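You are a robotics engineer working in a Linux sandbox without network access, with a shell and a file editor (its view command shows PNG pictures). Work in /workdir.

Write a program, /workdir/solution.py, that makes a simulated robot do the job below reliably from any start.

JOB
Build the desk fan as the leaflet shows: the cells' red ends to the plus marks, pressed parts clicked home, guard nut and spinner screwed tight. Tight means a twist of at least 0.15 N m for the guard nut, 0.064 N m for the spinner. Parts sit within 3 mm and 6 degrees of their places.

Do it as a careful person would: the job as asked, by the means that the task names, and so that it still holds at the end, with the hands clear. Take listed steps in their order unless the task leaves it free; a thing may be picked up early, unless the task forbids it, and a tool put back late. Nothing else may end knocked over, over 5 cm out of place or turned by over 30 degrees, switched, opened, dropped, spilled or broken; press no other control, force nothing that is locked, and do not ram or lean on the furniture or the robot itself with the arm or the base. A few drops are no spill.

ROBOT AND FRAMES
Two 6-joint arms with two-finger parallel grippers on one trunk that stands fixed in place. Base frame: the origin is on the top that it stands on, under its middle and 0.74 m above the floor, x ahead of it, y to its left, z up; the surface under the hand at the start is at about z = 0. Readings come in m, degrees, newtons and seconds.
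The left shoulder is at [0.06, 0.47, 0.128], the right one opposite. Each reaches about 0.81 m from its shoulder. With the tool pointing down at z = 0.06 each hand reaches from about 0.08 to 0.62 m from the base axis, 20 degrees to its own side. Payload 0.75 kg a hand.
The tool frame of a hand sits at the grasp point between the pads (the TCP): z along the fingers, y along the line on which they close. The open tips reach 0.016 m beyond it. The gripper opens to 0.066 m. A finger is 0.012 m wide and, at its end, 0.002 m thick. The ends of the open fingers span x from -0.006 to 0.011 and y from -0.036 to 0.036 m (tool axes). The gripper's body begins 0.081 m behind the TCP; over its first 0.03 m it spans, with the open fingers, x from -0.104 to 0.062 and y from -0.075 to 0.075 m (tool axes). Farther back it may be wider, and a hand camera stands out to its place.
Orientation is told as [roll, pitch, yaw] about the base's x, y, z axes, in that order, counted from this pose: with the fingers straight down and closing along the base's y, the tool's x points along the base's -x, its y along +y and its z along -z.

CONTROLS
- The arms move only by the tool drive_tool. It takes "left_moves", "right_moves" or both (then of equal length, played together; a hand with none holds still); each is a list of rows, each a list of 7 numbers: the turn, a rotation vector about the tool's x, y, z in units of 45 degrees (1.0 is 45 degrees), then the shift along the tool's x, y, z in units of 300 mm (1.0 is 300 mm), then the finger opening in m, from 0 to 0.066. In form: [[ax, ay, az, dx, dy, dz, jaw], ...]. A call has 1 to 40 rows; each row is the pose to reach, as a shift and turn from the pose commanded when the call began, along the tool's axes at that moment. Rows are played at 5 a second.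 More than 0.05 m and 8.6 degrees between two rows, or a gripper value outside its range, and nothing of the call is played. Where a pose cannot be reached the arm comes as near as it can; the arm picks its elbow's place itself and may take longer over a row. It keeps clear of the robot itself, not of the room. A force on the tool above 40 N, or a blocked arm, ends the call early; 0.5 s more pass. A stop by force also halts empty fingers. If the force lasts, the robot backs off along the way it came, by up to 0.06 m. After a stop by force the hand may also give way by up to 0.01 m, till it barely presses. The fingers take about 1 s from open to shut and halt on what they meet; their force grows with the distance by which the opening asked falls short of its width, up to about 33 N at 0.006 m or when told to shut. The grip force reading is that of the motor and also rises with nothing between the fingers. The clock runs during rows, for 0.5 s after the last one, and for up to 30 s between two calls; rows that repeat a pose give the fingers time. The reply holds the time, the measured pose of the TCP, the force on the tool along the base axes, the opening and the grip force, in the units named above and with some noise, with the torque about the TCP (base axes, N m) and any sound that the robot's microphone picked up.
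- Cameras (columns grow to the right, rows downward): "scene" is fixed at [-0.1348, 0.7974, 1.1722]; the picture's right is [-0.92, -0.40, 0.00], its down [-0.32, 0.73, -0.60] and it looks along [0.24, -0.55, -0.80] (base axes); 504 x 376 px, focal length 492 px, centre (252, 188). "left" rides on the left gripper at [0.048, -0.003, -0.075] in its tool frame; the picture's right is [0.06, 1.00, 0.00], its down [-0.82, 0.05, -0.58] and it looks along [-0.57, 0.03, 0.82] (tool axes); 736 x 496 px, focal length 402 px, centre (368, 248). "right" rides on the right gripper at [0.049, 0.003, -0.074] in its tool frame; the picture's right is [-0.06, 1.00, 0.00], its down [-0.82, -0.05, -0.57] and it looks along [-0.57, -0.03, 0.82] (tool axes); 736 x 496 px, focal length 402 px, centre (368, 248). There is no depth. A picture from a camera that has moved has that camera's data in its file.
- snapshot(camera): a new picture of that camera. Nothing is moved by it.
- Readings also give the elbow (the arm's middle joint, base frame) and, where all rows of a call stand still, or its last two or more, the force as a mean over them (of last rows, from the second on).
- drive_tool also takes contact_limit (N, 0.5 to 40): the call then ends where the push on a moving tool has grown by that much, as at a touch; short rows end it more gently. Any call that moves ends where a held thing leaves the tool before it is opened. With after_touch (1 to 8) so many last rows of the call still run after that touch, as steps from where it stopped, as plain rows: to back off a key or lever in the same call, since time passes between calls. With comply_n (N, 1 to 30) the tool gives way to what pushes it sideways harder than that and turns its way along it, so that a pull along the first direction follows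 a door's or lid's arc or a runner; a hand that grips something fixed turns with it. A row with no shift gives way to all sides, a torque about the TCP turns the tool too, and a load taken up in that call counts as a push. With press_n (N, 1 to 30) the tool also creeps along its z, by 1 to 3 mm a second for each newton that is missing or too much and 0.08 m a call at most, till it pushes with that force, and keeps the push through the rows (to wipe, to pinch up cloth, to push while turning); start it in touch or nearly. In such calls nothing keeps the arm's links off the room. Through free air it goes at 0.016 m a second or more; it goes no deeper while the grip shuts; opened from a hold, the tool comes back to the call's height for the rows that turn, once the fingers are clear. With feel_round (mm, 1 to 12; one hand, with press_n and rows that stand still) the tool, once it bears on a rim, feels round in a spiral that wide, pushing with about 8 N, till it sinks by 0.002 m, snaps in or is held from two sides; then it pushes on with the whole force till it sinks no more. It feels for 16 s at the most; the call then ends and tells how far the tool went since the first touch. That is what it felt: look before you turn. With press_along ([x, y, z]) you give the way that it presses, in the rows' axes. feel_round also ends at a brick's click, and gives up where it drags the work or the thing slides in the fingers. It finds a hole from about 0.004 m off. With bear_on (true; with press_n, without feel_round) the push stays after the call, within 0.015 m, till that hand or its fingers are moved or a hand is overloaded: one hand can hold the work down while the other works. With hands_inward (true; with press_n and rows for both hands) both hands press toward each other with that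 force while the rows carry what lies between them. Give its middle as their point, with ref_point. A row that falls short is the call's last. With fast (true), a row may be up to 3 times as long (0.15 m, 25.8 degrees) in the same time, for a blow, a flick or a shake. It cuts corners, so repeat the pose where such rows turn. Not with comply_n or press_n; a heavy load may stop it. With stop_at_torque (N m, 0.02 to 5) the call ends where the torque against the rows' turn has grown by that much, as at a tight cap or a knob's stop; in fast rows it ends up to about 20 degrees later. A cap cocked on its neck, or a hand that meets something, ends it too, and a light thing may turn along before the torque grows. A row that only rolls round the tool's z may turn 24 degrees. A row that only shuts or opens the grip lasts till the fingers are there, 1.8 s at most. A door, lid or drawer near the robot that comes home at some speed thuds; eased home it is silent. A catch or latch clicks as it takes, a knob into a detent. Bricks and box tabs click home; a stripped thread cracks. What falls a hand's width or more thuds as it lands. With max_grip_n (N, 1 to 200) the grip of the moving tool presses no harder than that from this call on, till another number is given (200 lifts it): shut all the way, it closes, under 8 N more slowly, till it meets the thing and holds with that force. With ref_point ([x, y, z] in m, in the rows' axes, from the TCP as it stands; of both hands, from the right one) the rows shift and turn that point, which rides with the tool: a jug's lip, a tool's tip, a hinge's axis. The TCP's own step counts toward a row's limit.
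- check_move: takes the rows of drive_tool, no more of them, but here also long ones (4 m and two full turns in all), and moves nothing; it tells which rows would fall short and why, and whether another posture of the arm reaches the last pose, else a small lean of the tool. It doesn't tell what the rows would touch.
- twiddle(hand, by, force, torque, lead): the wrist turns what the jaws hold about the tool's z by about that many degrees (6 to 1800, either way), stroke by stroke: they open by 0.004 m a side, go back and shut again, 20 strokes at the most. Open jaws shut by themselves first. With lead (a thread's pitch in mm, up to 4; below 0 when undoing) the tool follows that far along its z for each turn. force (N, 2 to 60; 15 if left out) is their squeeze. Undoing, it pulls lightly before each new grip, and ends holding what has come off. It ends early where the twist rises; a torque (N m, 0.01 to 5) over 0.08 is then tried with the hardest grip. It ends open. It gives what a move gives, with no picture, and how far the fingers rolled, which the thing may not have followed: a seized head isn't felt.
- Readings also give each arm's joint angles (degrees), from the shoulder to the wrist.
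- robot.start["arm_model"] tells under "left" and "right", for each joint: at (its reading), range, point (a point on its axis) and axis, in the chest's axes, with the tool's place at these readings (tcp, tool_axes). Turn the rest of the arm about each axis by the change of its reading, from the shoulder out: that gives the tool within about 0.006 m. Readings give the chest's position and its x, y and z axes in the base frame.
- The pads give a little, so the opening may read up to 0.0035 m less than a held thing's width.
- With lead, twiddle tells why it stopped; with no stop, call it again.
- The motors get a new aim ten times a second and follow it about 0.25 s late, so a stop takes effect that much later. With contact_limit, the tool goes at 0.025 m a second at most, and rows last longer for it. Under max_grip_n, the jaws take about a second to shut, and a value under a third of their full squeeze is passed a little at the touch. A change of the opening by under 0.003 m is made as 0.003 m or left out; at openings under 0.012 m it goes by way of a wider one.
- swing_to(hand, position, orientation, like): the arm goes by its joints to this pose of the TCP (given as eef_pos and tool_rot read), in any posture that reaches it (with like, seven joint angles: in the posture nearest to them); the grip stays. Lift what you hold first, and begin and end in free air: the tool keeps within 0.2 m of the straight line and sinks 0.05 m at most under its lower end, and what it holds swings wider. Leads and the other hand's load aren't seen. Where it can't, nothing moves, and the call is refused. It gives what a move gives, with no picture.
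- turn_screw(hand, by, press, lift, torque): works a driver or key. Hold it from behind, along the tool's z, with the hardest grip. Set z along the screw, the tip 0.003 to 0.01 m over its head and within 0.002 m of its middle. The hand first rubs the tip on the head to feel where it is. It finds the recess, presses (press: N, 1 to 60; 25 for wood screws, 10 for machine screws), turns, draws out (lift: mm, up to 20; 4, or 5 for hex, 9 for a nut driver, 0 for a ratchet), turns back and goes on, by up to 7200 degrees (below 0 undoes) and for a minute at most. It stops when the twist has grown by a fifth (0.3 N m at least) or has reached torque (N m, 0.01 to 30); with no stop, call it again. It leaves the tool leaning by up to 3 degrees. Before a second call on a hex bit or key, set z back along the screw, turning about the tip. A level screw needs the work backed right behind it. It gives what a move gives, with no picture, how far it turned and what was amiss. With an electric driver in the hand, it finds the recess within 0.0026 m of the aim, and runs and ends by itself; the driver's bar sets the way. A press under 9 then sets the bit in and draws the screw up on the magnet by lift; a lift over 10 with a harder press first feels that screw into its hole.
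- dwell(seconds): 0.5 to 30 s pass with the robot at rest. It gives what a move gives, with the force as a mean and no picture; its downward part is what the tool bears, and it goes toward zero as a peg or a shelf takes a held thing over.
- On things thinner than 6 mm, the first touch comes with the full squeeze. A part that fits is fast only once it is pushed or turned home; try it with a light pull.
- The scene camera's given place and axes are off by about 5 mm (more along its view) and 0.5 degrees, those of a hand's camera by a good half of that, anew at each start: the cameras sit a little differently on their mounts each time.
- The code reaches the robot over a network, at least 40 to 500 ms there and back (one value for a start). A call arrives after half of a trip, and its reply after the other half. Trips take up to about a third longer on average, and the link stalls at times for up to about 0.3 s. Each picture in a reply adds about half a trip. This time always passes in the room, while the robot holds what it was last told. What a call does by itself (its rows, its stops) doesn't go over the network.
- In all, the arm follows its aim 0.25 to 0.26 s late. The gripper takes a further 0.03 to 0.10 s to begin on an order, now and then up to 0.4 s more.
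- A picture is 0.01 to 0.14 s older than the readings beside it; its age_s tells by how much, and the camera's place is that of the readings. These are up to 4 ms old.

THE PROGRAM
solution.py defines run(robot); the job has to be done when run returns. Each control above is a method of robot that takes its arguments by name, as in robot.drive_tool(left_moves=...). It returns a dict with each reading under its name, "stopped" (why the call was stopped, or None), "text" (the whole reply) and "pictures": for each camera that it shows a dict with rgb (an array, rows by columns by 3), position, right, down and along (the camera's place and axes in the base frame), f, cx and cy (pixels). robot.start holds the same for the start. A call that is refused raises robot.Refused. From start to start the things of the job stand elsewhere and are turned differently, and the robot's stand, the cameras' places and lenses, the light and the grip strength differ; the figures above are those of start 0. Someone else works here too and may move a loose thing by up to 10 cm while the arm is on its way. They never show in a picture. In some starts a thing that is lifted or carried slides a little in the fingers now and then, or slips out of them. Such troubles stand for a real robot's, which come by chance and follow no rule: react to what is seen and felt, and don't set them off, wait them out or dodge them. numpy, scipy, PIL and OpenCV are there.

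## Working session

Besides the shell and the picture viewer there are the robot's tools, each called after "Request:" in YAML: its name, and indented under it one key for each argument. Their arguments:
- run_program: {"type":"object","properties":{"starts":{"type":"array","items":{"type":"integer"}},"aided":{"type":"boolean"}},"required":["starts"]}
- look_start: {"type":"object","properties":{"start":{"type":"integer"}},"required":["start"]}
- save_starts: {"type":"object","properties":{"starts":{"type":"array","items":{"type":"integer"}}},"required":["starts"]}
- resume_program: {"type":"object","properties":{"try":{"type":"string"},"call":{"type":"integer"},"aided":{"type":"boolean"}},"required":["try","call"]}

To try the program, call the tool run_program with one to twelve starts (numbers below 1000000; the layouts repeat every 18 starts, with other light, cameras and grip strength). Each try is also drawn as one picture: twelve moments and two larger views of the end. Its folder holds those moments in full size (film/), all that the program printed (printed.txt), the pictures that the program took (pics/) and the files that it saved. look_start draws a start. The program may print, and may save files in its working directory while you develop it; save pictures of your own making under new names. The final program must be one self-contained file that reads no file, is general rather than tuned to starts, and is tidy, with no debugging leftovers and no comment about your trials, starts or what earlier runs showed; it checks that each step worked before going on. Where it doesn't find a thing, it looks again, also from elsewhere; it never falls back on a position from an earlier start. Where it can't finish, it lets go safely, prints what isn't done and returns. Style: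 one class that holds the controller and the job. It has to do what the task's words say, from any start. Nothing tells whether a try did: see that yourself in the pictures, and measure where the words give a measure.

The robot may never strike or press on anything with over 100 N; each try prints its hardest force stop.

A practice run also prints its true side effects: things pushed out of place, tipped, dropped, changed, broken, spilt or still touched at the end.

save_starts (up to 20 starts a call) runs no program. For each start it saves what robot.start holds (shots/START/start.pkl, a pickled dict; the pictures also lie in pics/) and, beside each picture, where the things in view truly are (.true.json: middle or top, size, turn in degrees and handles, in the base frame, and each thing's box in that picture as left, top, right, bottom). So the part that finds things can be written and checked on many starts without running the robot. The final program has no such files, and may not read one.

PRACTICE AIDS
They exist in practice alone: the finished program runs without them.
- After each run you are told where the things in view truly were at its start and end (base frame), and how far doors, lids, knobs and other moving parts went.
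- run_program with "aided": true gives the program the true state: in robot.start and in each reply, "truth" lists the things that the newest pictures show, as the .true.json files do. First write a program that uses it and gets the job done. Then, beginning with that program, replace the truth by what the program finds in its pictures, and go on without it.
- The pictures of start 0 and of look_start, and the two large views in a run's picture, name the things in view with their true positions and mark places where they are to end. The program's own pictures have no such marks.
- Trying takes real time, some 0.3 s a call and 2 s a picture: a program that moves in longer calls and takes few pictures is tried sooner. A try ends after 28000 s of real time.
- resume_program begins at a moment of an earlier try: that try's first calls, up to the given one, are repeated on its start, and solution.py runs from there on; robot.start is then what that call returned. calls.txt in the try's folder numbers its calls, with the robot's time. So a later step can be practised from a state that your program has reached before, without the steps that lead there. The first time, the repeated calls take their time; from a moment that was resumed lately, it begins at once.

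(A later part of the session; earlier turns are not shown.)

```bash
cd /workdir; cat src/10_geometry.py src/20_solids.py src/30_parts.py
```

```text
"""Builds the desk fan with two arms, guided by the hand cameras.

Lengths are in mm and angles in degrees, unless a name says otherwise. A pose is a 4 x 4 matrix.
"""
from types import SimpleNamespace

import cv2
import numpy as np
from scipy.spatial import ConvexHull
from scipy.spatial.transform import Rotation

# ---------------------------------------------------------------- poses

UP = np.array([0.0, 0.0, 1.0])


def pose(rot=None, at=(0, 0, 0)):
    out = np.eye(4)
    if rot is not None:
        out[:3, :3] = rot
    out[:3, 3] = at
    return out


def shift(x=0.0, y=0.0, z=0.0):
    return pose(at=(x, y, z))


def spin(vector):
    """The turn given by a rotation vector."""
    return pose(cv2.Rodrigues(np.radians(np.asarray(vector, float)))[0])


def rot_x(angle):
    return spin((angle, 0, 0))


def rot_y(angle):
    return spin((0, angle, 0))


def rot_z(angle):
    return spin((0, 0, angle))


def inverse(t):
    return pose(t[:3, :3].T, -t[:3, :3].T @ t[:3, 3])


def carry(t, points):
    return np.asarray(points, float) @ t[:3, :3].T + t[:3, 3]


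def turn_of(t):
    return np.degrees(Rotation.from_matrix(t[:3, :3]).as_rotvec())


def twist_of(t):
    """A pose as six numbers: its shift and its rotation vector."""
    return np.r_[t[:3, 3], turn_of(t)]


def from_twist(six):
    return pose(spin(six[3:])[:3, :3], six[:3])


def yaw_of(t):
    return np.degrees(np.arctan2(t[1, 0] - t[0, 1], t[0, 0] + t[1, 1]))


def bearing(vector):
    return np.degrees(np.arctan2(vector[1], vector[0]))


def tilt_of(t):
    return np.degrees(np.arccos(np.clip(t[2, 2], -1, 1)))


def wrap(angle, period=360.0):
    return (angle + period / 2) % period - period / 2


def unit(vectors):
    vectors = np.asarray(vectors, float)
    return vectors / np.maximum(np.linalg.norm(vectors, axis=-1, keepdims=True), 1e-9)


def ramp(value, zero, one):
    return np.clip((value - zero) / (one - zero), 0, 1)


def norm(vector):
    return float(np.linalg.norm(vector))


# ---------------------------------------------------------------- solids
# A shape holds what a camera can see of a thing (edge samples, limbs of round faces) and what
# hides other things (convex hulls, tubes). An edge sample is a row of: point, tangent, the normals
# of the two faces that meet there, 1 if it shows as a crease, and the colour.

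ANY, PALE, DARK, BLUE, RED, TEAL, ORANGE, MAT = range(8)
SAMPLE_STEP = 1.0


def shape(*pieces, edges=(), limbs=(), hulls=(), tubes=()):
    def stack(own, name, width):
        return np.vstack([np.reshape(own, (-1, width))] + [getattr(p, name) for p in pieces])
    return SimpleNamespace(edges=stack(edges, "edges", 14), limbs=stack(limbs, "limbs", 7),
                           tubes=stack(tubes, "tubes", 6),
                           hulls=list(hulls) + [h for p in pieces for h in p.hulls])


def placed(piece, t):
    """The piece at another pose. Round faces and tubes only stand a pose that keeps z."""
    edges, limbs, tubes = piece.edges.copy(), piece.limbs.copy(), piece.tubes.copy()
    edges[:, :3] = carry(t, edges[:, :3])
    edges[:, 3:12] = (edges[:, 3:12].reshape(-1, 3) @ t[:3, :3].T).reshape(-1, 9)
    for rows, heights in ((limbs, [3, 5]), (tubes, [4, 5])):
        rows[:, :2] = rows[:, :2] @ t[:2, :2].T + t[:2, 3]
        rows[:, heights] += t[2, 3]
    return shape(edges=edges, limbs=limbs, tubes=tubes, hulls=[h @ inverse(t) for h in piece.hulls])


def repeated(piece, count):
    return shape(*[placed(piece, rot_z(360 * k / count)) for k in range(count)])


def line(start, end, normal_a=UP, normal_b=UP, colour=PALE, crease=True):
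    start, end = np.array(start, float), np.array(end, float)
    count = max(1, int(norm(end - start) / SAMPLE_STEP))
    along = (np.arange(count)[:, None] + 0.5) / count
    rest = np.r_[unit(end - start), unit(normal_a), unit(normal_b), crease, colour]
    return shape(edges=np.c_[start + along * (end - start), np.tile(rest, (count, 1))])


def rectangle(x0, x1, y0, y1, z):
    return [(x0, y0, z), (x1, y0, z), (x1, y1, z), (x0, y1, z)]


def outline(corners, colour=ANY):
    """The border of a flat mark that faces up."""
    return shape(*[line(a, b, colour=colour) for a, b in zip(corners, corners[1:] + corners[:1])])


def opening(x0, x1, y0, y1, z, slope=90.0, above=0.0):
    """The rim of a rectangular hole whose walls fall at `slope` below it and at `above` over it."""
    corners = np.array(rectangle(x0, x1, y0, y1, z), float)
    sides = []
    for a, b in zip(corners, np.roll(corners, -1, 0)):
        inward = np.cross(UP, unit(b - a))
        upper, lower = (UP * np.cos(s) + inward * np.sin(s) for s in np.radians([above, slope]))
        sides.append(line(a, b, upper, lower))
    return shape(*sides)


def solid(points, colour=PALE, seen=True, hides=True):
    """The convex hull of the points."""
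    hull = ConvexHull(np.array(points, float))
    sides = []
    for face, (corners, others) in enumerate(zip(hull.simplices, hull.neighbors)):
        for k, other in enumerate(others):
            a, b = hull.equations[face, :3], hull.equations[other, :3]
            if seen and other > face and a @ b < 0.9999:
                sides.append(line(*hull.points[np.delete(corners, k)], a, b, colour, a @ b < 0.88))
    planes = np.unique(np.round(hull.equations, 4), axis=0)
    return shape(*sides, hulls=[planes] if hides else [])


def box(x0, x1, y0, y1, z0, z1, **look):
    return solid(rectangle(x0, x1, y0, y1, z0) + rectangle(x0, x1, y0, y1, z1), **look)


def lathe(profile, colour=PALE, hides=True):
    """A body of revolution about z. The (radius, z) profile runs up its outside."""
    profile = np.array(profile, float)
    steps = unit(np.diff(profile, axis=0))
    normals = np.c_[steps[:, 1], -steps[:, 0]]
    rings, limbs, tubes = [], [], []
    for (radius, z), a, b in zip(profile[1:-1], normals[:-1], normals[1:]):
        angle = np.linspace(0, 2 * np.pi, max(8, int(2 * np.pi * radius / SAMPLE_STEP)), endpoint=False)
        c, s, one = np.cos(angle), np.sin(angle), np.ones_like(angle)
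        rings.append(np.c_[radius * c, radius * s, z * one, -s, c, 0 * one, a[0] * c, a[0] * s, a[1] * one,
                           b[0] * c, b[0] * s, b[1] * one, (a @ b < 0.88) * one, colour * one])
    bore = profile[:, 0].min()
    for low, high, normal in zip(profile[:-1], profile[1:], normals):
        if normal[0] > 0.3:
            limbs.append([0, 0, *low, *high, colour])
            if hides:
                tubes.append([0, 0, bore, min(low[0], high[0]), low[1], high[1]])
    return shape(edges=np.vstack(rings), limbs=limbs, tubes=tubes)


def limb_samples(limbs, eye):
    """Edge samples along the lines where the round faces turn away from the eye."""
    rows = [np.zeros((0, 14))]
    for x, y, r0, z0, r1, z1, colour in limbs:
        length = np.hypot(r1 - r0, z1 - z0)
        outward, upward = (z1 - z0) / length, (r0 - r1) / length
        cosine = (r0 - upward * (eye[2] - z0) / outward) / max(np.hypot(eye[0] - x, eye[1] - y), 1e-6)
        if abs(cosine) >= 1 or length < SAMPLE_STEP:
            continue
        along = ((np.arange(int(length / SAMPLE_STEP)) + 0.5) / int(length / SAMPLE_STEP))[:, None]
        for sign in (-1, 1):
            angle = np.arctan2(eye[1] - y, eye[0] - x) + sign * np.arccos(cosine)
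            radial = np.array([np.cos(angle), np.sin(angle), 0])
            low, high = (x, y, z0) + r0 * radial, (x, y, z1) + r1 * radial
            normal, toward = outward * radial + upward * UP, 0.01 * unit(eye - low)
            rest = np.r_[unit(high - low), normal + toward, normal - toward, 0, colour]
            rows.append(np.c_[low + along * (high - low), np.tile(rest, (len(along), 1))])
    return np.vstack(rows)


def hidden(piece, points, eye, grow=-0.15):
    """Which of the points the piece, grown by a margin, hides from the eye."""
    rays = eye - points
    covered = np.zeros(len(points), bool)
    for planes in piece.hulls:
        start = points @ planes[:, :3].T + planes[:, 3] - grow
        rate = rays @ planes[:, :3].T
        cross = -start / np.where(np.abs(rate) < 1e-9, 1e-9, rate)
        enter = np.where(rate <= -1e-9, cross, 0).max(1)
        leave = np.where(rate > -1e-9, cross, 1).min(1)
        covered |= np.maximum(enter, 0) < np.minimum(leave, 1)
    rise = np.where(np.abs(rays[:, 2]) < 1e-9, 1e-9, rays[:, 2])
    flat = np.maximum((rays[:, :2] ** 2).sum(1), 1e-9)
    for x, y, inner, outer, z0, z1 in piece.tubes:
        ends = np.clip(np.sort([(z0 - grow - points[:, 2]) / rise, (z1 + grow - points[:, 2]) / rise], 0), 0, 1)
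        start = points[:, :2] - (x, y)
        nearest = np.clip(-(start * rays[:, :2]).sum(1) / flat, *ends)
        first, last, least = (np.hypot(*(start + t[:, None] * rays[:, :2]).T) for t in (*ends, nearest))
        covered |= (ends[0] < ends[1]) & (least < outer + grow) & (np.maximum(first, last) > inner - grow)
    return covered


# ---------------------------------------------------------------- the kit
# Each part's frame has its origin under its middle and z up, as it stands on the mat and in the fan.

def rounded(half_x, half_y, corner, z):
    return [(sx * (half_x - corner + corner * np.cos(a)), sy * (half_y - corner + corner * np.sin(a)), z)
            for sx in (1, -1) for sy in (1, -1) for a in np.linspace(0, np.pi / 2, 6)]


def trimmed(piece, keep):
    """The piece with only those edge samples for which keep(x, y, z) holds."""
    piece.edges = piece.edges[keep(*piece.edges[:, :3].T)]
    return piece


def post(*steps, colour=PALE, base=0.0):
    """Round steps of (radius, top), one upon the other."""
    profile = [(0, base)]
    for radius, top in steps:
        profile += [(radius, profile[-1][1]), (radius, top)]
    return lathe(profile + [(0, profile[-1][1])], colour)


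def ring(inner, outer, z0, z1, colour=PALE):
    return lathe([(inner, z0 + 1), (inner, z0), (outer, z0), (outer, z1), (inner, z1), (inner, z0 + 1)], colour)


def puck(radius, height, chamfer, colour):
    return lathe([(0, 0), (radius, 0), (radius, height - chamfer), (radius - chamfer, height), (0, height)], colour)


def foot_shape():
    top = 19.6
    plate = solid(rounded(62.0, 68.0, 10.3, 2.2) + rounded(62.0, 68.0, 10.3, top), hides=False)
    walls = [box(*b, 2, top, seen=False) for b in
             ((-62, -37.8, -58, 58), (37.8, 62, -58, 58), (-52, 52, -68, -57.3), (-52, 52, -2.6, 68))]
    marks = [outline(rectangle(x0, x1, y - half, y + half, 8.7))
             for y in (-43.4, -16.4) for x0, x1, half in ((2.6, 21.3, 6.9), (-18.0, -6.9, 1.1))]
    socket = shape(box(-16.2, 16.2, -12.2, 12.2, top, 33.5, hides=False), opening(-11.2, 11.2, -7.2, 7.2, 32.0, 90, 50),
                   repeated(shape(box(11.2, 16.2, -12.2, 12.2, top, 33, seen=False),
                                  box(-16.2, 16.2, 7.2, 12.2, top, 33, seen=False)), 2))
    return shape(plate, *walls, opening(-37.8, 37.8, -57.3, -2.6, top), *marks, placed(socket, shift(0, 33.0)),
                 placed(post((2.8, 28.7), base=top, colour=ANY), shift(48.0, 54.0)))


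def cell_shape():
    def barrel(x0, x1, colour):
        angles = np.linspace(0, 2 * np.pi, 28, endpoint=False)
        return solid([(x, 9.0 * np.cos(a), 9.0 + 9.0 * np.sin(a)) for x in (x0, x1) for a in angles], colour)
    band = 23.4
    red = barrel(band, 31.4, RED)
    red.edges[red.edges[:, 0] < band + 1e-3, 13] = ANY
    return shape(trimmed(barrel(-31.8, band, BLUE), lambda x, y, z: x < band - 1e-3), red)


def lid_shape():
    return box(-39.7, 39.7, -29.3, 29.3, 4.6, 18.0)


def yoke_shape():
    low, high, fork = 14.8, 21.3, 45.7
    prongs = [trimmed(box(26.9, 34.9, *sorted((4.2 * s, 10.9 * s)), fork, 58.6), lambda x, y, z: z > fork + 1e-3)
              for s in (1, -1)]
    arm = trimmed(box(26.9, 34.9, -10.9, 10.9, high, fork),
                  lambda x, y, z: ((z < fork - 1e-3) | (np.abs(y) < 4)) & ((z > high + 1e-3) | (x < 28)))
    bar = trimmed(box(-34.9, 34.9, -10.9, 10.9, low, high), lambda x, y, z: (z < high - 1e-3) | (np.abs(x) < 26))
    return shape(box(-11.2, 11.2, -6.7, 6.7, 0, low), bar, repeated(shape(arm, *prongs), 2))


def pod_shape():
    return shape(lathe([(0, 0), (22.3, 0), (25.9, 8.5), (25.9, 43.5), (24.9, 44.4), (0, 44.4)]),
                 repeated(box(25, 36.9, -4.0, 4.0, 19.4, 28.5), 2), box(-11.0, 11.0, -14.0, 14.0, 44.4, 46.3),
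                 post((10.8, 58.3), base=46.3), post((2.5, 87.4), base=58.3, colour=ANY))


def back_guard_shape():
    ear = shape(trimmed(box(65, 84.7, -8.9, 8.9, 27.0, 31.7), lambda x, y, z: x > 66),
                placed(post((3.5, 35.2), (2.5, 43.7), base=31.7), shift(76.9)))
    return shape(ring(62.7, 66.0, 15.6, 31.7), lathe([(15, 0), (26.7, 0), (26.7, 2.7), (15, 2.7)]),
                 opening(-11.2, 11.2, -14.2, 14.2, 2.7), repeated(ear, 2))


def front_guard_shape():
    return shape(ring(62.9, 66.1, 0, 12.0), post((19.0, 35.3), (4.7, 40.6), base=23.9),
                 repeated(placed(ring(3.7, 8.6, 0, 4.0), shift(77.0)), 2))


def propeller_shape():
    corners = np.array([(10.3, 10.1, 1.1), (29.2, 39.0, 0.9), (20.9, 50.4, 3.8), (9.0, 55.1, 6.3), (-4.0, 55.7, 8.4),
                        (-16.8, 53.2, 10.1), (-28.0, 46.8, 11.1), (-34.6, 34.6, 12.0), (-29.1, 34.5, 11.8),
                        (-20.0, 29.1, 11.9), (-13.5, 21.8, 11.8), (-6.9, 11.8, 11.9)])
    blade = [line(a, b, *(unit(np.cross(b - a, UP)) / 50 + s * UP for s in (1, -1)), TEAL)
             for a, b in zip(corners, corners[1:])]
    return shape(lathe([(2.5, 19), (2.5, 0), (14.0, 0), (14.0, 19.7), (2.5, 19.7), (2.5, 19)], TEAL),
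                 repeated(shape(*blade), 3))


def knob_shape():
    return puck(11.0, 13.8, 1.2, DARK)


def nut_shape():
    return lathe([(11.4, 1), (11.4, 0), (19.1, 0), (19.1, 11.0), (12.3, 11.0), (11.4, 9.7), (11.4, 1)])


def spinner_shape():
    return puck(11.1, 16.3, 1.3, PALE)


def clip_shape():
    return puck(7.5, 14.0, 1.2, ORANGE)


def cap_shape():
    return puck(19.1, 10.2, 1.2, TEAL)


def block(half_x, half_y, top, corner=0.0, at=(0, 0)):
    """A bound of something, for keeping clear of it: an upright prism with round corners."""
    return [*at, half_x, half_y, corner, top]


def disc(radius, top, at=(0, 0)):
    return block(radius, radius, top, radius, at)


def grip(width, z, yaw=0.0, at=(0, 0), centred=False):
    """A way to hold a part: how wide it is there, and where the middle of the finger tips lies."""
    tips = shift(*at, z) @ rot_z(yaw) @ DOWN
    return SimpleNamespace(width=width, tips=tips @ shift(PAD_X if centred else 0))


def grips(width, z, yaws, **more):
    return [grip(width, z, yaw, **more) for yaw in yaws]


def kind(piece, colour, blocks, period, holds, seats=(), entry=0.0, push=0.0):
    """What is known of a kind of part.

    period: the turn after which it looks the same (0 if round); seats: its poses in the foot's frame;
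    entry: how far over its seat it first meets the fan; push: the force in N that takes it home."""
    return SimpleNamespace(shape=piece, colour=colour, blocks=np.array(blocks, float), period=period, grips=holds,
                           seats=seats, entry=entry, push=push, height=max(b[5] for b in blocks))


DOWN = np.diag([-1.0, 1.0, -1.0, 1.0])
PAD_X, TIP_Z = 3.0, 17.0
ALL_ROUND = range(0, 360, 20)
AXIS = shift(0, 33)
KIT = {
    "foot": kind(foot_shape(), PALE, [block(62, 68, 20, 10), block(17, 13, 34, at=(0, 33)), disc(4, 30, (48, 54))], 360,
                 grips(24.4, 23, (0, 180), at=(0, 33))),
    "cell": kind(cell_shape(), BLUE, [block(33, 9.2, 18)], 360, grips(18.2, 7, (0, 180)),
                 [shift(0, -43.45, 9), shift(0, -16.45, 9)], 10, 20),
    "lid": kind(lid_shape(), PALE, [block(40, 29.5, 19)], 180, grips(59, 10, (0, 180)),
                [shift(0, -30, 15)], 7, 20),
    "knob": kind(knob_shape(), DARK, [disc(11, 14)], 0, grips(22, 6, ALL_ROUND),
                 [shift(48, 54, 22)], 10, 20),
    "yoke": kind(yoke_shape(), PALE, [block(35, 11, 59)], 180, grips(21.6, 15, (0, 180)),
                 [AXIS @ shift(z=21)], 16, 20),
    "pod": kind(pod_shape(), PALE, [disc(26, 45), block(37, 4, 27), disc(11, 88)], 180, grips(52, 28, (0, 180)),
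                [AXIS @ shift(z=48.3)], 15, 20),
    "back guard": kind(back_guard_shape(), PALE, [disc(66, 32), block(85, 9, 45)], 180,
                       [grip(3.2, 20, yaw, (0, y)) for yaw in (0, 180) for y in (-64.4, 64.4)],
                       [AXIS @ shift(z=92.5)], 15, 0),
    "nut": kind(nut_shape(), PALE, [disc(19, 11)], 0, grips(38, 4, ALL_ROUND, centred=True),
                [AXIS @ shift(z=95.3)], 12, 0),
    "propeller": kind(propeller_shape(), TEAL, [disc(58, 20)], 120, grips(28, 12.5, range(52, 360, 60)),
                      [AXIS @ shift(z=109)], 28, 0),
    "spinner": kind(spinner_shape(), PALE, [disc(11, 16)], 0, grips(22, 6, ALL_ROUND, centred=True),
                    [AXIS @ shift(z=128.8)], 8, 0),
    "front guard": kind(front_guard_shape(), PALE, [disc(66, 30), disc(19, 42), block(86, 9, 5)], 180,
                        grips(37.8, 30, ALL_ROUND), [AXIS @ shift(z=124.2)], 14, 0),
    "clip": kind(clip_shape(), ORANGE, [disc(7.5, 14)], 0, grips(15, 6, ALL_ROUND),
                 [AXIS @ shift(77, 0, 128.2), AXIS @ shift(-77, 0, 128.2)], 10, 15),
    "cap": kind(cap_shape(), TEAL, [disc(19, 10)], 0, grips(38, 3.5, ALL_ROUND),
                [AXIS @ shift(z=159.5)], 7, 15),
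}
```

```bash
cd /workdir; cat src/40_vision.py src/50_arm.py
```

```text
# ---------------------------------------------------------------- pictures
# A view is a picture with its lens and the pose of its camera (x right, y down, z along).
# A body is a shape with a pose; `free` says whether a fit may move it.

def body(piece, t, free=True, seen=True, grow=-0.15):
    return SimpleNamespace(shape=piece, pose=t, free=free, seen=seen, grow=grow)


def make_view(picture):
    axes = np.column_stack([picture["right"], picture["down"], picture["along"]])
    camera = pose(Rotation.from_matrix(axes).as_matrix(), 1000 * np.asarray(picture["position"]))
    image = cv2.GaussianBlur(np.asarray(picture["rgb"], np.float32), (0, 0), 0.6)
    return SimpleNamespace(image=image, focal=picture["f"], pose=camera, read=camera.copy(), free=True, mask=None,
                           centre=np.array([picture["cx"], picture["cy"]]) - 0.5, responses={})


def colour_scores(rgb):
    """How well each colour class, along a new last axis, suits the pixels: 0 to 1."""
    r, g, b = (np.log(rgb[..., k] + 12.0) for k in range(3))
    top = rgb.max(-1)
    green = np.minimum(g - r, 1.6 * (g - b) + 0.04)
    spread = np.maximum(np.maximum(r, g), b) - np.minimum(np.minimum(r, g), b)
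    plain = ramp(spread, 0.42, 0.25) * ramp(green, 0.22, 0.10)
    return np.stack([np.ones_like(top),
                     plain * ramp(top, 35, 60),
                     np.maximum(plain * ramp(top, 170, 120), ramp(top, 70, 45) * ramp(green, 0.5, 0.25)),
                     ramp(b - g, 0.15, 0.3) * ramp(b - r, 0.25, 0.45),
                     ramp(r - g, 0.4, 0.65) * ramp(g - b, 0.4, 0.25),
                     ramp(b - r, 0.2, 0.4) * ramp(np.abs(b - g - 0.03), 0.22, 0.12),
                     ramp(r - g, 0.12, 0.3) * ramp(g - b, 0.2, 0.4),
                     ramp(green, 0.10, 0.22)], -1)


def project(view, points):
    local = carry(inverse(view.pose), points)
    return view.focal * local[..., :2] / np.maximum(local[..., 2:], 1.0) + view.centre


def cast(view, pixels, z=0.0):
    """Where the rays through the pixels meet the level z."""
    pixels = np.asarray(pixels, float)
    rays = np.concatenate([(pixels - view.centre) / view.focal, np.ones_like(pixels[..., :1])], -1)
    rays = rays @ view.pose[:3, :3].T
    return view.pose[:3, 3] + rays * ((z - view.pose[2, 3]) / np.minimum(rays[..., 2:], -0.05))


def visible_edges(view, item, others, most=500, border=3):
    """The body's edge samples that the view should show, with where they lie in the picture."""
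    to_camera = inverse(view.pose) @ item.pose
    eye = inverse(to_camera)[:3, 3]
    rows = np.vstack([item.shape.edges, limb_samples(item.shape.limbs, eye)])
    sight = unit(eye - rows[:, :3])
    facing = np.c_[(rows[:, 6:9] * sight).sum(1), (rows[:, 9:12] * sight).sum(1)]
    contour = (facing[:, 0] > 0) != (facing[:, 1] > 0)
    local = carry(to_camera, rows[:, :3])
    pixels = view.focal * local[:, :2] / np.maximum(local[:, 2:], 1.0) + view.centre
    size = np.array(view.image.shape[1::-1])
    keep = contour | ((facing.min(1) > 0.08) & (rows[:, 12] > 0))
    keep &= (local[:, 2] > 15) & (pixels > border).all(1) & (pixels < size - 1 - border).all(1)
    keep &= np.abs((rows[:, 3:6] * sight).sum(1)) < 0.96
    index = np.flatnonzero(keep)
    if view.mask is not None and border >= 0:
        index = index[view.mask[pixels[index, 1].astype(int), pixels[index, 0].astype(int)] == 0]
    if len(index) > 2 * most:
        index = index[np.linspace(0, len(index) - 1, 2 * most).astype(int)]
    index = index[~hidden(item.shape, rows[index, :3] + 0.3 * sight[index], eye)]
    for other in others:
        if other is not item and len(index):
            to_other = inverse(other.pose) @ item.pose
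            points = carry(to_other, rows[index, :3] + 0.3 * sight[index])
            index = index[~hidden(other.shape, points, carry(to_other, eye), other.grow)]
    if len(index) > most:
        index = index[np.linspace(0, len(index) - 1, most).astype(int)]
    rows, local = rows[index], local[index]
    across = np.cross(local, rows[:, 3:6] @ to_camera[:3, :3].T)
    outward = ((rows[:, 6:9] + rows[:, 9:12]) @ to_camera[:3, :3].T * across).sum(1)
    normals = unit(across[:, :2]) * np.where(outward < 0, -1, 1)[:, None]
    return SimpleNamespace(points=rows[:, :3], pixels=pixels[index], normals=normals, contour=contour[index],
                           colours=rows[:, 13].astype(int), index=index)


def edge_candidates(view, samples, reach, best=4):
    """For each sample the steps in colour near it: their offsets along its normal and their worth."""
    step = 0.5 if reach <= 6 else 1.0
    side = int(round(2 / step))
    offsets = np.arange(-reach - 3, reach + 3.01, step)
    tangents = samples.normals[:, ::-1] * (1, -1)
    grid = (samples.pixels[:, None] + offsets[:, None] * samples.normals[:, None]).astype(np.float32)
    strip = sum(cv2.remap(view.image, grid + (k * tangents[:, None]).astype(np.float32), None, cv2.INTER_LINEAR,
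                          borderMode=cv2.BORDER_REPLICATE) for k in (-2, -1, 0, 1, 2)) / 5
    gap = int(round(1 / step))
    before, after = np.roll(strip, gap, 1), np.roll(strip, -gap, 1)
    slope = np.linalg.norm(after - before, axis=2)
    strength = slope / np.sqrt((before + after).mean(2) / 200 + 0.25)
    left, right = np.roll(slope, 1, 1), np.roll(slope, -1, 1)
    peak = (slope > left) & (slope >= right) & (np.abs(offsets) <= reach)
    fine = offsets + step * 0.5 * (left - right) / np.minimum(left + right - 2 * slope, -1e-6)
    suits = np.take_along_axis(colour_scores(strip), samples.colours[:, None, None], 2)[..., 0]
    inside, outside = np.roll(suits, side, 1), np.roll(suits, -side, 1)
    plain = (samples.colours == ANY)[:, None]
    fitting = np.where(samples.contour[:, None] & ~plain, inside * (1 - 0.5 * outside), 0.6 * inside * outside)
    worth = peak * fitting * ramp(strength, 4, 10) * (0.3 + 0.7 * ramp(strength, 8, 45))
    order = np.argsort(-worth, axis=1)[:, :best]
    return np.take_along_axis(np.where(peak, fine, 0), order, 1), np.take_along_axis(worth, order, 1)


def measure(view, item, others, reach, most=500):
    samples = visible_edges(view, item, others, most)
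    if len(samples.points) < 4:
        return None
    offsets, samples.worth = edge_candidates(view, samples, reach)
    samples.targets = (samples.pixels * samples.normals).sum(1)[:, None] + offsets
    samples.view, samples.body = view, item
    return samples


def misfit(samples, blur):
    """Each sample's distance in pixels to the edge it most likely belongs to, and its weight."""
    pixels = project(samples.view, carry(samples.body.pose, samples.points))
    gaps = samples.targets - (pixels * samples.normals).sum(1)[:, None]
    likely = samples.worth * np.exp(-0.5 * (gaps / blur) ** 2)
    sharp = likely ** 2
    return (sharp * gaps).sum(1) / (sharp.sum(1) + 1e-12), likely.max(1) / (likely.max(1) + 0.25)


def sensitivities(samples):
    """How the samples move in the picture with small twists of their body and of the camera."""
    view = samples.view
    to_camera = inverse(view.pose) @ samples.body.pose
    local = carry(to_camera, samples.points)
    depth = local[:, 2:]
    pull = view.focal / depth * np.c_[samples.normals, -(samples.normals * local[:, :2]).sum(1) / depth[:, 0]]
    own = pull @ to_camera[:3, :3]
    return (np.c_[own, np.radians(np.cross(samples.points, own))],
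            -np.c_[pull, np.radians(np.cross(local, pull))])


def tie(first, second, expected, sigmas, about=None):
    """A belief that `second`, seen from `first` (None: the base), has the expected pose.

    The six sigmas hold in the frame `about`, which is given in the axes of `second`."""
    return SimpleNamespace(first=first, second=second, expected=expected, sigmas=np.asarray(sigmas, float),
                           about=np.eye(4) if about is None else about)


def adjoint(t):
    """Carries a small twist from the frame t to the frame in which t is given."""
    rot = t[:3, :3]
    return np.block([[rot, np.radians(np.cross(t[:3, 3], rot.T).T)], [np.zeros((3, 3)), rot]])


def fit(pairs, ties, others=(), reaches=(12, 6, 3), most=500):
    """Moves the free views and bodies until the edges of each (view, body) pair match the picture.

    Each pair's quality, the share of its samples that lie on an edge, comes back in a list."""
    nodes = [n for pair in pairs for n in pair] + [n for t in ties for n in (t.first, t.second) if n is not None]
    free = list({id(n): n for n in nodes if n.free}.values())
    slot = {id(n): slice(6 * k, 6 * k + 6) for k, n in enumerate(free)}
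    others = list({id(b): b for b in [b for _, b in pairs] + list(others)}.values())
    found = []
    for reach in reaches:
        found = [measure(view, item, others, reach, most) for view, item in pairs]
        for blur in np.maximum(reach * np.array([0.7, 0.55, 0.4, 0.3, 0.24, 0.2]), 0.6):
            matrix, vector = 1e-4 * np.eye(6 * len(free)), np.zeros(6 * len(free))
            terms = []
            for samples in filter(None, found):
                gaps, weights = misfit(samples, blur)
                scale = np.sqrt(weights) / (1.0 + 1.5 * blur)
                terms.append((gaps, scale, zip((samples.body, samples.view), sensitivities(samples))))
            for t in ties:
                between = (t.second.pose if t.first is None else inverse(t.first.pose) @ t.second.pose) @ t.about
                slopes = ((t.second, adjoint(inverse(t.about))), (t.first, -adjoint(inverse(between))))
                terms.append((-twist_of(inverse(t.expected @ t.about) @ between), 1 / t.sigmas, slopes))
            for gaps, scale, slopes in terms:
                rows = np.zeros((len(gaps), len(vector)))
                for node, slope in slopes:
                    if id(node) in slot:
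                        rows[:, slot[id(node)]] += slope * scale[:, None]
                matrix += rows.T @ rows
                vector += rows.T @ (gaps * scale)
            change = np.linalg.solve(matrix, vector)
            for node in free:
                node.pose = node.pose @ from_twist(change[slot[id(node)]])
    for node in free:
        node.doubt = np.linalg.inv(matrix)[slot[id(node)], slot[id(node)]]
    return [quality(samples) for samples in found]


def quality(samples):
    if samples is None:
        return SimpleNamespace(share=0.0, outline=0.0, count=0)
    weights = misfit(samples, 1.0)[1] > 0.3
    return SimpleNamespace(share=weights.mean(), count=len(weights),
                           outline=(weights & samples.contour).sum() / max(samples.contour.sum(), 1))


def edge_responses(view, colour, scale):
    """A coarse map, for each of 16 directions, of where that colour ends toward that direction."""
    if (colour, scale) not in view.responses:
        small = cv2.resize(view.image, None, fx=1 / scale, fy=1 / scale, interpolation=cv2.INTER_AREA)
        level = colour_scores(small)[..., colour].astype(np.float32)
        if colour == PALE:
            level = level * (0.4 + 0.6 * small.mean(2) / 200)
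        slopes = [cv2.Sobel(level, cv2.CV_32F, *order) / 4 for order in ((1, 0), (0, 1))]
        size, heading = np.hypot(*slopes), np.arctan2(-slopes[1], -slopes[0])
        size = ramp(size, 0.04, 0.35)
        if view.mask is not None:
            size = size * (cv2.resize(view.mask, small.shape[1::-1], interpolation=cv2.INTER_AREA) == 0)
        maps = [size * np.maximum(np.cos(heading - k * np.pi / 8), 0) ** 6 for k in range(16)]
        view.responses[colour, scale] = np.stack([
            cv2.GaussianBlur(cv2.dilate(m.astype(np.float32), np.ones((3, 3))), (0, 0), 0.8) for m in maps])
    return view.responses[colour, scale]


def best_shift(view, item, others, reach, scale=2, most=120):
    """The shift in pixels that lays the body's contours best on the picture, and how well."""
    samples = visible_edges(view, item, others, 4 * most)
    index = np.flatnonzero(samples.contour & (samples.colours != ANY))
    if len(index) < 12:
        return np.zeros(2), 0.0
    index = index[np.linspace(0, len(index) - 1, min(most, len(index))).astype(int)]
    span = int(np.ceil(reach / scale))
    total = np.zeros((2 * span + 1, 2 * span + 1), np.float32)
    for k in index:
        heading = int(np.round(np.arctan2(*samples.normals[k, ::-1]) * 8 / np.pi)) % 16
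        level = edge_responses(view, samples.colours[k], scale)[heading]
        x, y = ((samples.pixels[k] + 0.5) / scale).astype(int)
        x0, y0 = max(x - span, 0), max(y - span, 0)
        patch = level[y0:y + span + 1, x0:x + span + 1]
        total[y0 - y + span:, x0 - x + span:][:patch.shape[0], :patch.shape[1]] += patch
    row, column = np.unravel_index(total.argmax(), total.shape)
    return (np.array([column, row]) - span) * float(scale), float(total.max()) / len(index)


# ---------------------------------------------------------------- arms
# Joints: waist, shoulder, elbow, forearm roll, wrist pitch, wrist roll.

SHOULDERS = {"left": np.array([60.0, 470.0, 128.0]), "right": np.array([60.0, -470.0, 128.0])}
UPPER_ARM, FOREARM, WRIST, KINK = 305.85, 300.0, 199.8, 11.22
JOINT_RANGE = np.array([[-170, -98, 26, -70, 18, -165], [170, 66, 170, 70, 122, 165]])
STIFFNESS = np.array([43, 265, 227, 10.4, 37, 10.4])  # N m per radian
PLAY = np.array([0.14, 1.05, 0.39, 0.13, 0.25, 0.2])
SAG = np.array([0, -1.0, -0.3, 0, 0, 0])
STILL = np.array([0.015, 0.02, 0.03, 0.04, 0.04, 0.15])
WIDEST = 66.0

# Balls (x, y, z, radius) that fill a shut finger and the rest of the hand, in the tool's frame.
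FINGER_BALLS = np.array([(-1, 1, 16, 1.2), (7, 1, 16, 1.2), (-2.5, 3, 9, 2.5), (7.5, 3, 9, 2.5), (-4, 5.5, -1, 4.5),
                         (8, 5.5, -1, 4.5), (-7, 9, -14, 6.5), (9, 9, -14, 6.5), (-10, 13, -31, 9.5),
                         (10, 13, -31, 9.5), (-12, 15, -55, 15), (17, 15, -55, 15)])
HAND_BALLS = np.array([(0, -55, -103, 24), (0, -20, -103, 24), (0, 20, -103, 24), (0, 55, -103, 24), (42, 0, -92, 24),
                       (42, 0, -125, 26), (-45, 0, -115, 30), (-80, 0, -118, 30), (0, 0, -145, 45), (0, 0, -200, 45)])


def joint_frames(hand, q):
    """For each joint a frame on its axis, and last the tool's frame."""
    frames = [shift(*SHOULDERS[hand]) @ rot_z(q[0])]
    for link in (rot_y(q[1] + KINK), shift(z=UPPER_ARM) @ rot_y(q[2] - KINK), shift(z=FOREARM) @ rot_z(q[3]),
                 rot_y(q[4]), rot_z(q[5]), shift(z=WRIST)):
        frames.append(frames[-1] @ link)
    return frames


def forward(hand, q):
    return joint_frames(hand, q)[-1]


def joint_twists(hand, q, frame):
    """How a frame that rides on the tool moves, in its own axes, per degree of each joint."""
    return np.column_stack([adjoint(inverse(frame) @ at)[:, 3 + axis]
                            for at, axis in zip(joint_frames(hand, q), (2, 1, 1, 2, 1, 2))])


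def solve(hand, tool):
    """The joints that give the tool this pose; a pose beyond reach gets a straight arm."""
    wrist = carry(tool, (0, 0, -WRIST)) - SHOULDERS[hand]
    bend = np.arccos(np.clip((wrist @ wrist - UPPER_ARM ** 2 - FOREARM ** 2) / (2 * UPPER_ARM * FOREARM), -1, 1))
    lift = (np.arctan2(np.hypot(*wrist[:2]), wrist[2])
            - np.arctan2(FOREARM * np.sin(bend), UPPER_ARM + FOREARM * np.cos(bend)))
    rest = inverse(rot_z(bearing(wrist)) @ rot_y(np.degrees(lift + bend))) @ tool
    return np.r_[bearing(wrist), np.degrees(lift) - KINK, np.degrees(bend) + KINK, bearing(rest[:2, 2]),
                 tilt_of(rest), bearing((-rest[2, 0], rest[2, 1]))]


def slack(hand, tool):
    """By how many degrees the nearest joint stays within its range; below zero the pose is out of reach."""
    q = solve(hand, tool)
    from_base = np.hypot(*(tool[:2, 3] - SHOULDERS[hand][:2]))
    return min((q - JOINT_RANGE[0]).min(), (JOINT_RANGE[1] - q).min(), (from_base - 125) / 3)


def straight(hand, start, end, count):
    """Joints along the tool's straight way from one pose to another."""
    turn = turn_of(inverse(start) @ end)
    return [solve(hand, pose((start @ spin(k * turn))[:3, :3], start[:3, 3] + k * (end[:3, 3] - start[:3, 3])))
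            for k in np.linspace(0, 1, count + 1)]


def paced(hand, path, speed):
    """The path's points for one row after the other: about `speed` mm apart, and easing in and out."""
    path = np.array(path)
    steps = np.abs(np.diff(path, axis=0))
    tools = [forward(hand, q) for q in path]
    moves = np.array([twist_of(inverse(a) @ b) for a, b in zip(tools, tools[1:])])
    cost = np.maximum(np.linalg.norm(moves[:, :3], axis=1) / speed,
                      np.maximum(np.linalg.norm(moves[:, 3:], axis=1), steps.max(1)) / 7.5)
    marks = np.r_[0, np.cumsum(cost + 1e-6)]
    count = int(np.ceil(marks[-1])) + (2 if marks[-1] > 2 else 0)
    rates = np.minimum(np.minimum(np.arange(1, count + 1), np.arange(count, 0, -1)) / 3, 1)
    return [np.array([np.interp(m, marks, joint) for joint in path.T]) for m in np.cumsum(rates) / rates.sum() * marks[-1]]


def hand_balls(gap):
    finger = FINGER_BALLS + (0, gap / 2, 0, 0)
    return np.vstack([finger, finger * (1, -1, 1, 1), HAND_BALLS])


def finger_corners(gap, side, z):
    """The corners of a finger's cross-section at a place along the tool."""
    share = (TIP_Z - z) / 46
    return rectangle(PAD_X - 5 - 16.1 * share, PAD_X + 5 + 9.5 * share,
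                     side * (gap / 2 + 4.5 * share), side * (gap / 2 + 1.8 + 19.8 * share), z)


def fingers_shape(gap):
    fingers = [solid(finger_corners(gap, s, TIP_Z) + finger_corners(gap, s, -29), DARK) for s in (1, -1)]
    both = trimmed(shape(*fingers), lambda x, y, z: z > -19)
    both.edges[:, 12] = 0
    return both


def finger_mask(view, tool, gap):
    """The pixels that the fingers hide."""
    mask = np.zeros(view.image.shape[:2], np.uint8)
    for s in (1, -1):
        root = [c for z in (-43, -70) for c in rectangle(-26, 32, s * (gap / 2 + 5), s * (gap / 2 + 27), z)]
        for corners in (finger_corners(gap, s, TIP_Z) + finger_corners(gap, s, -43), finger_corners(gap, s, -32) + root):
            pixels = np.clip(project(view, carry(tool, corners)), -5000, 5000)
            cv2.fillConvexPoly(mask, cv2.convexHull(np.round(pixels).astype(np.int32)), 1)
    return cv2.dilate(mask, np.ones((9, 9)))


def distances(blocks, t, points):
    """How far each point is from the nearest of the blocks, which stand at the pose t."""
    local = carry(inverse(t), points)[:, None]
    beyond = np.abs(local[..., :2] - blocks[:, :2]) - blocks[:, 2:4] + blocks[:, 4:5]
    flat = np.linalg.norm(np.maximum(beyond, 0), axis=2) + np.minimum(beyond.max(2), 0) - blocks[:, 4]
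    beyond = np.stack([flat, local[..., 2] - blocks[:, 5]], -1)
    return (np.linalg.norm(np.maximum(beyond, 0), axis=2) + np.minimum(beyond.max(2), 0)).min(1)


def rim_points(blocks, step=12.0):
    """Points round the outline of the blocks, at their base."""
    points = []
    for x, y, half_x, half_y, corner, _ in blocks:
        angles = np.linspace(0, 2 * np.pi, 4 * int(np.ceil(max(half_x, half_y) * 1.6 / step)), endpoint=False)
        outward = np.c_[np.cos(angles), np.sin(angles)]
        square = np.clip(outward * 1.42, -1, 1) * (half_x - corner, half_y - corner)
        points.append(np.c_[(x, y) + square + corner * outward, 0 * angles])
    return np.vstack(points)


# ---------------------------------------------------------------- calibration
# The joints read a little off and the cameras sit a little off. Both are constant, so they follow
# from sightings of things that stand still on the mat, and of the fingers.

OFFSET_SIGMAS = np.r_[1.5, 1.0, 1.0, 3.5, 3.5, 3.5, 4, 4, 4, 0.35, 0.35, 0.35]
SIGHT_SIGMAS = np.array([0.35, 0.35, 0.35, 0.08, 0.08, 0.08])


def sighting(view, item, others, spot):
    """What the view tells of the body's pose as seen from the camera. `spot` stands for the body's place."""
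    samples = measure(view, item, others, 2.5)
    gaps, weights = misfit(samples, 0.8)
    slopes = sensitivities(samples)[0] * np.sqrt(weights / 2.5)[:, None]
    known, pull = slopes.T @ slopes, slopes.T @ (gaps * np.sqrt(weights / 2.5))
    relative = inverse(view.pose) @ item.pose
    blur = SIGHT_SIGMAS * (0.2 if spot is None else 1) + (0, 0, 0.3 * relative[2, 3] / np.ptp(samples.pixels, axis=0).max(), 0, 0, 0)
    spread = adjoint(inverse(relative)) * blur
    soften = np.linalg.inv(np.eye(6) + known @ spread @ spread.T)
    return SimpleNamespace(arm=view.arm, joints=view.joints, relative=relative, known=soften @ known, pull=soften @ pull,
                           spot=spot)


def camera_of(arm, joints):
    return forward(arm.name, joints + arm.offsets[:6]) @ arm.mount @ from_twist(arm.offsets[6:])


def calibrate(arms, sightings):
    """Sets the arms' offsets and the spots' poses so that they explain the sightings."""
    spots = list({id(s.spot): s.spot for s in sightings if s.spot is not None}.values())
    start = {id(node): 12 * k for k, node in enumerate(arms)}
    start.update({id(spot): 12 * len(arms) + 6 * k for k, spot in enumerate(spots)})
    size = 12 * len(arms) + 6 * len(spots)
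    for tolerance in (3000, 300, 60, 20, 20):
        matrix, vector = np.zeros((size, size)), np.zeros(size)

        def add(index, slopes, known, pull):
            matrix[np.ix_(index, index)] += slopes.T @ known @ slopes
            vector[index] += slopes.T @ pull

        for arm in arms:
            add(start[id(arm)] + np.arange(12), np.eye(12), np.diag(OFFSET_SIGMAS ** -2), -arm.offsets / OFFSET_SIGMAS ** 2)
        for spot in spots:
            firm = np.array([100, 100, 0.3, 0.1, 0.1, 30]) ** -2.0
            upright = twist_of(inverse(spot.pose) @ shift(*spot.pose[:2, 3]) @ rot_z(yaw_of(spot.pose)))
            add(start[id(spot)] + np.arange(6), np.eye(6), np.diag(firm), firm * upright)
        for s in sightings:
            joints, camera = s.joints + s.arm.offsets[:6], camera_of(s.arm, s.joints)
            index = start[id(s.arm)] + np.arange(12)
            slopes = -np.c_[joint_twists(s.arm.name, joints, camera @ s.relative), adjoint(inverse(s.relative))]
            if s.spot is None:
                where, slopes[:, :6] = forward(s.arm.name, joints), 0
            else:
                where, index, slopes = s.spot.pose, np.r_[index, start[id(s.spot)] + np.arange(6)], np.c_[slopes, np.eye(6)]
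            miss = twist_of(inverse(camera @ s.relative) @ where)
            s.misfit = miss @ s.known @ miss
            trust = 1 / (1 + s.misfit / tolerance)
            add(index, slopes, trust * s.known, trust * (s.pull - s.known @ miss))
        doubt = np.linalg.inv(matrix)
        change = doubt @ vector
        for arm in arms:
            own = slice(start[id(arm)], start[id(arm)] + 12)
            arm.offsets, arm.doubt = arm.offsets + change[own], doubt[own, own]
        for spot in spots:
            spot.pose = spot.pose @ from_twist(change[start[id(spot)]:][:6])
```

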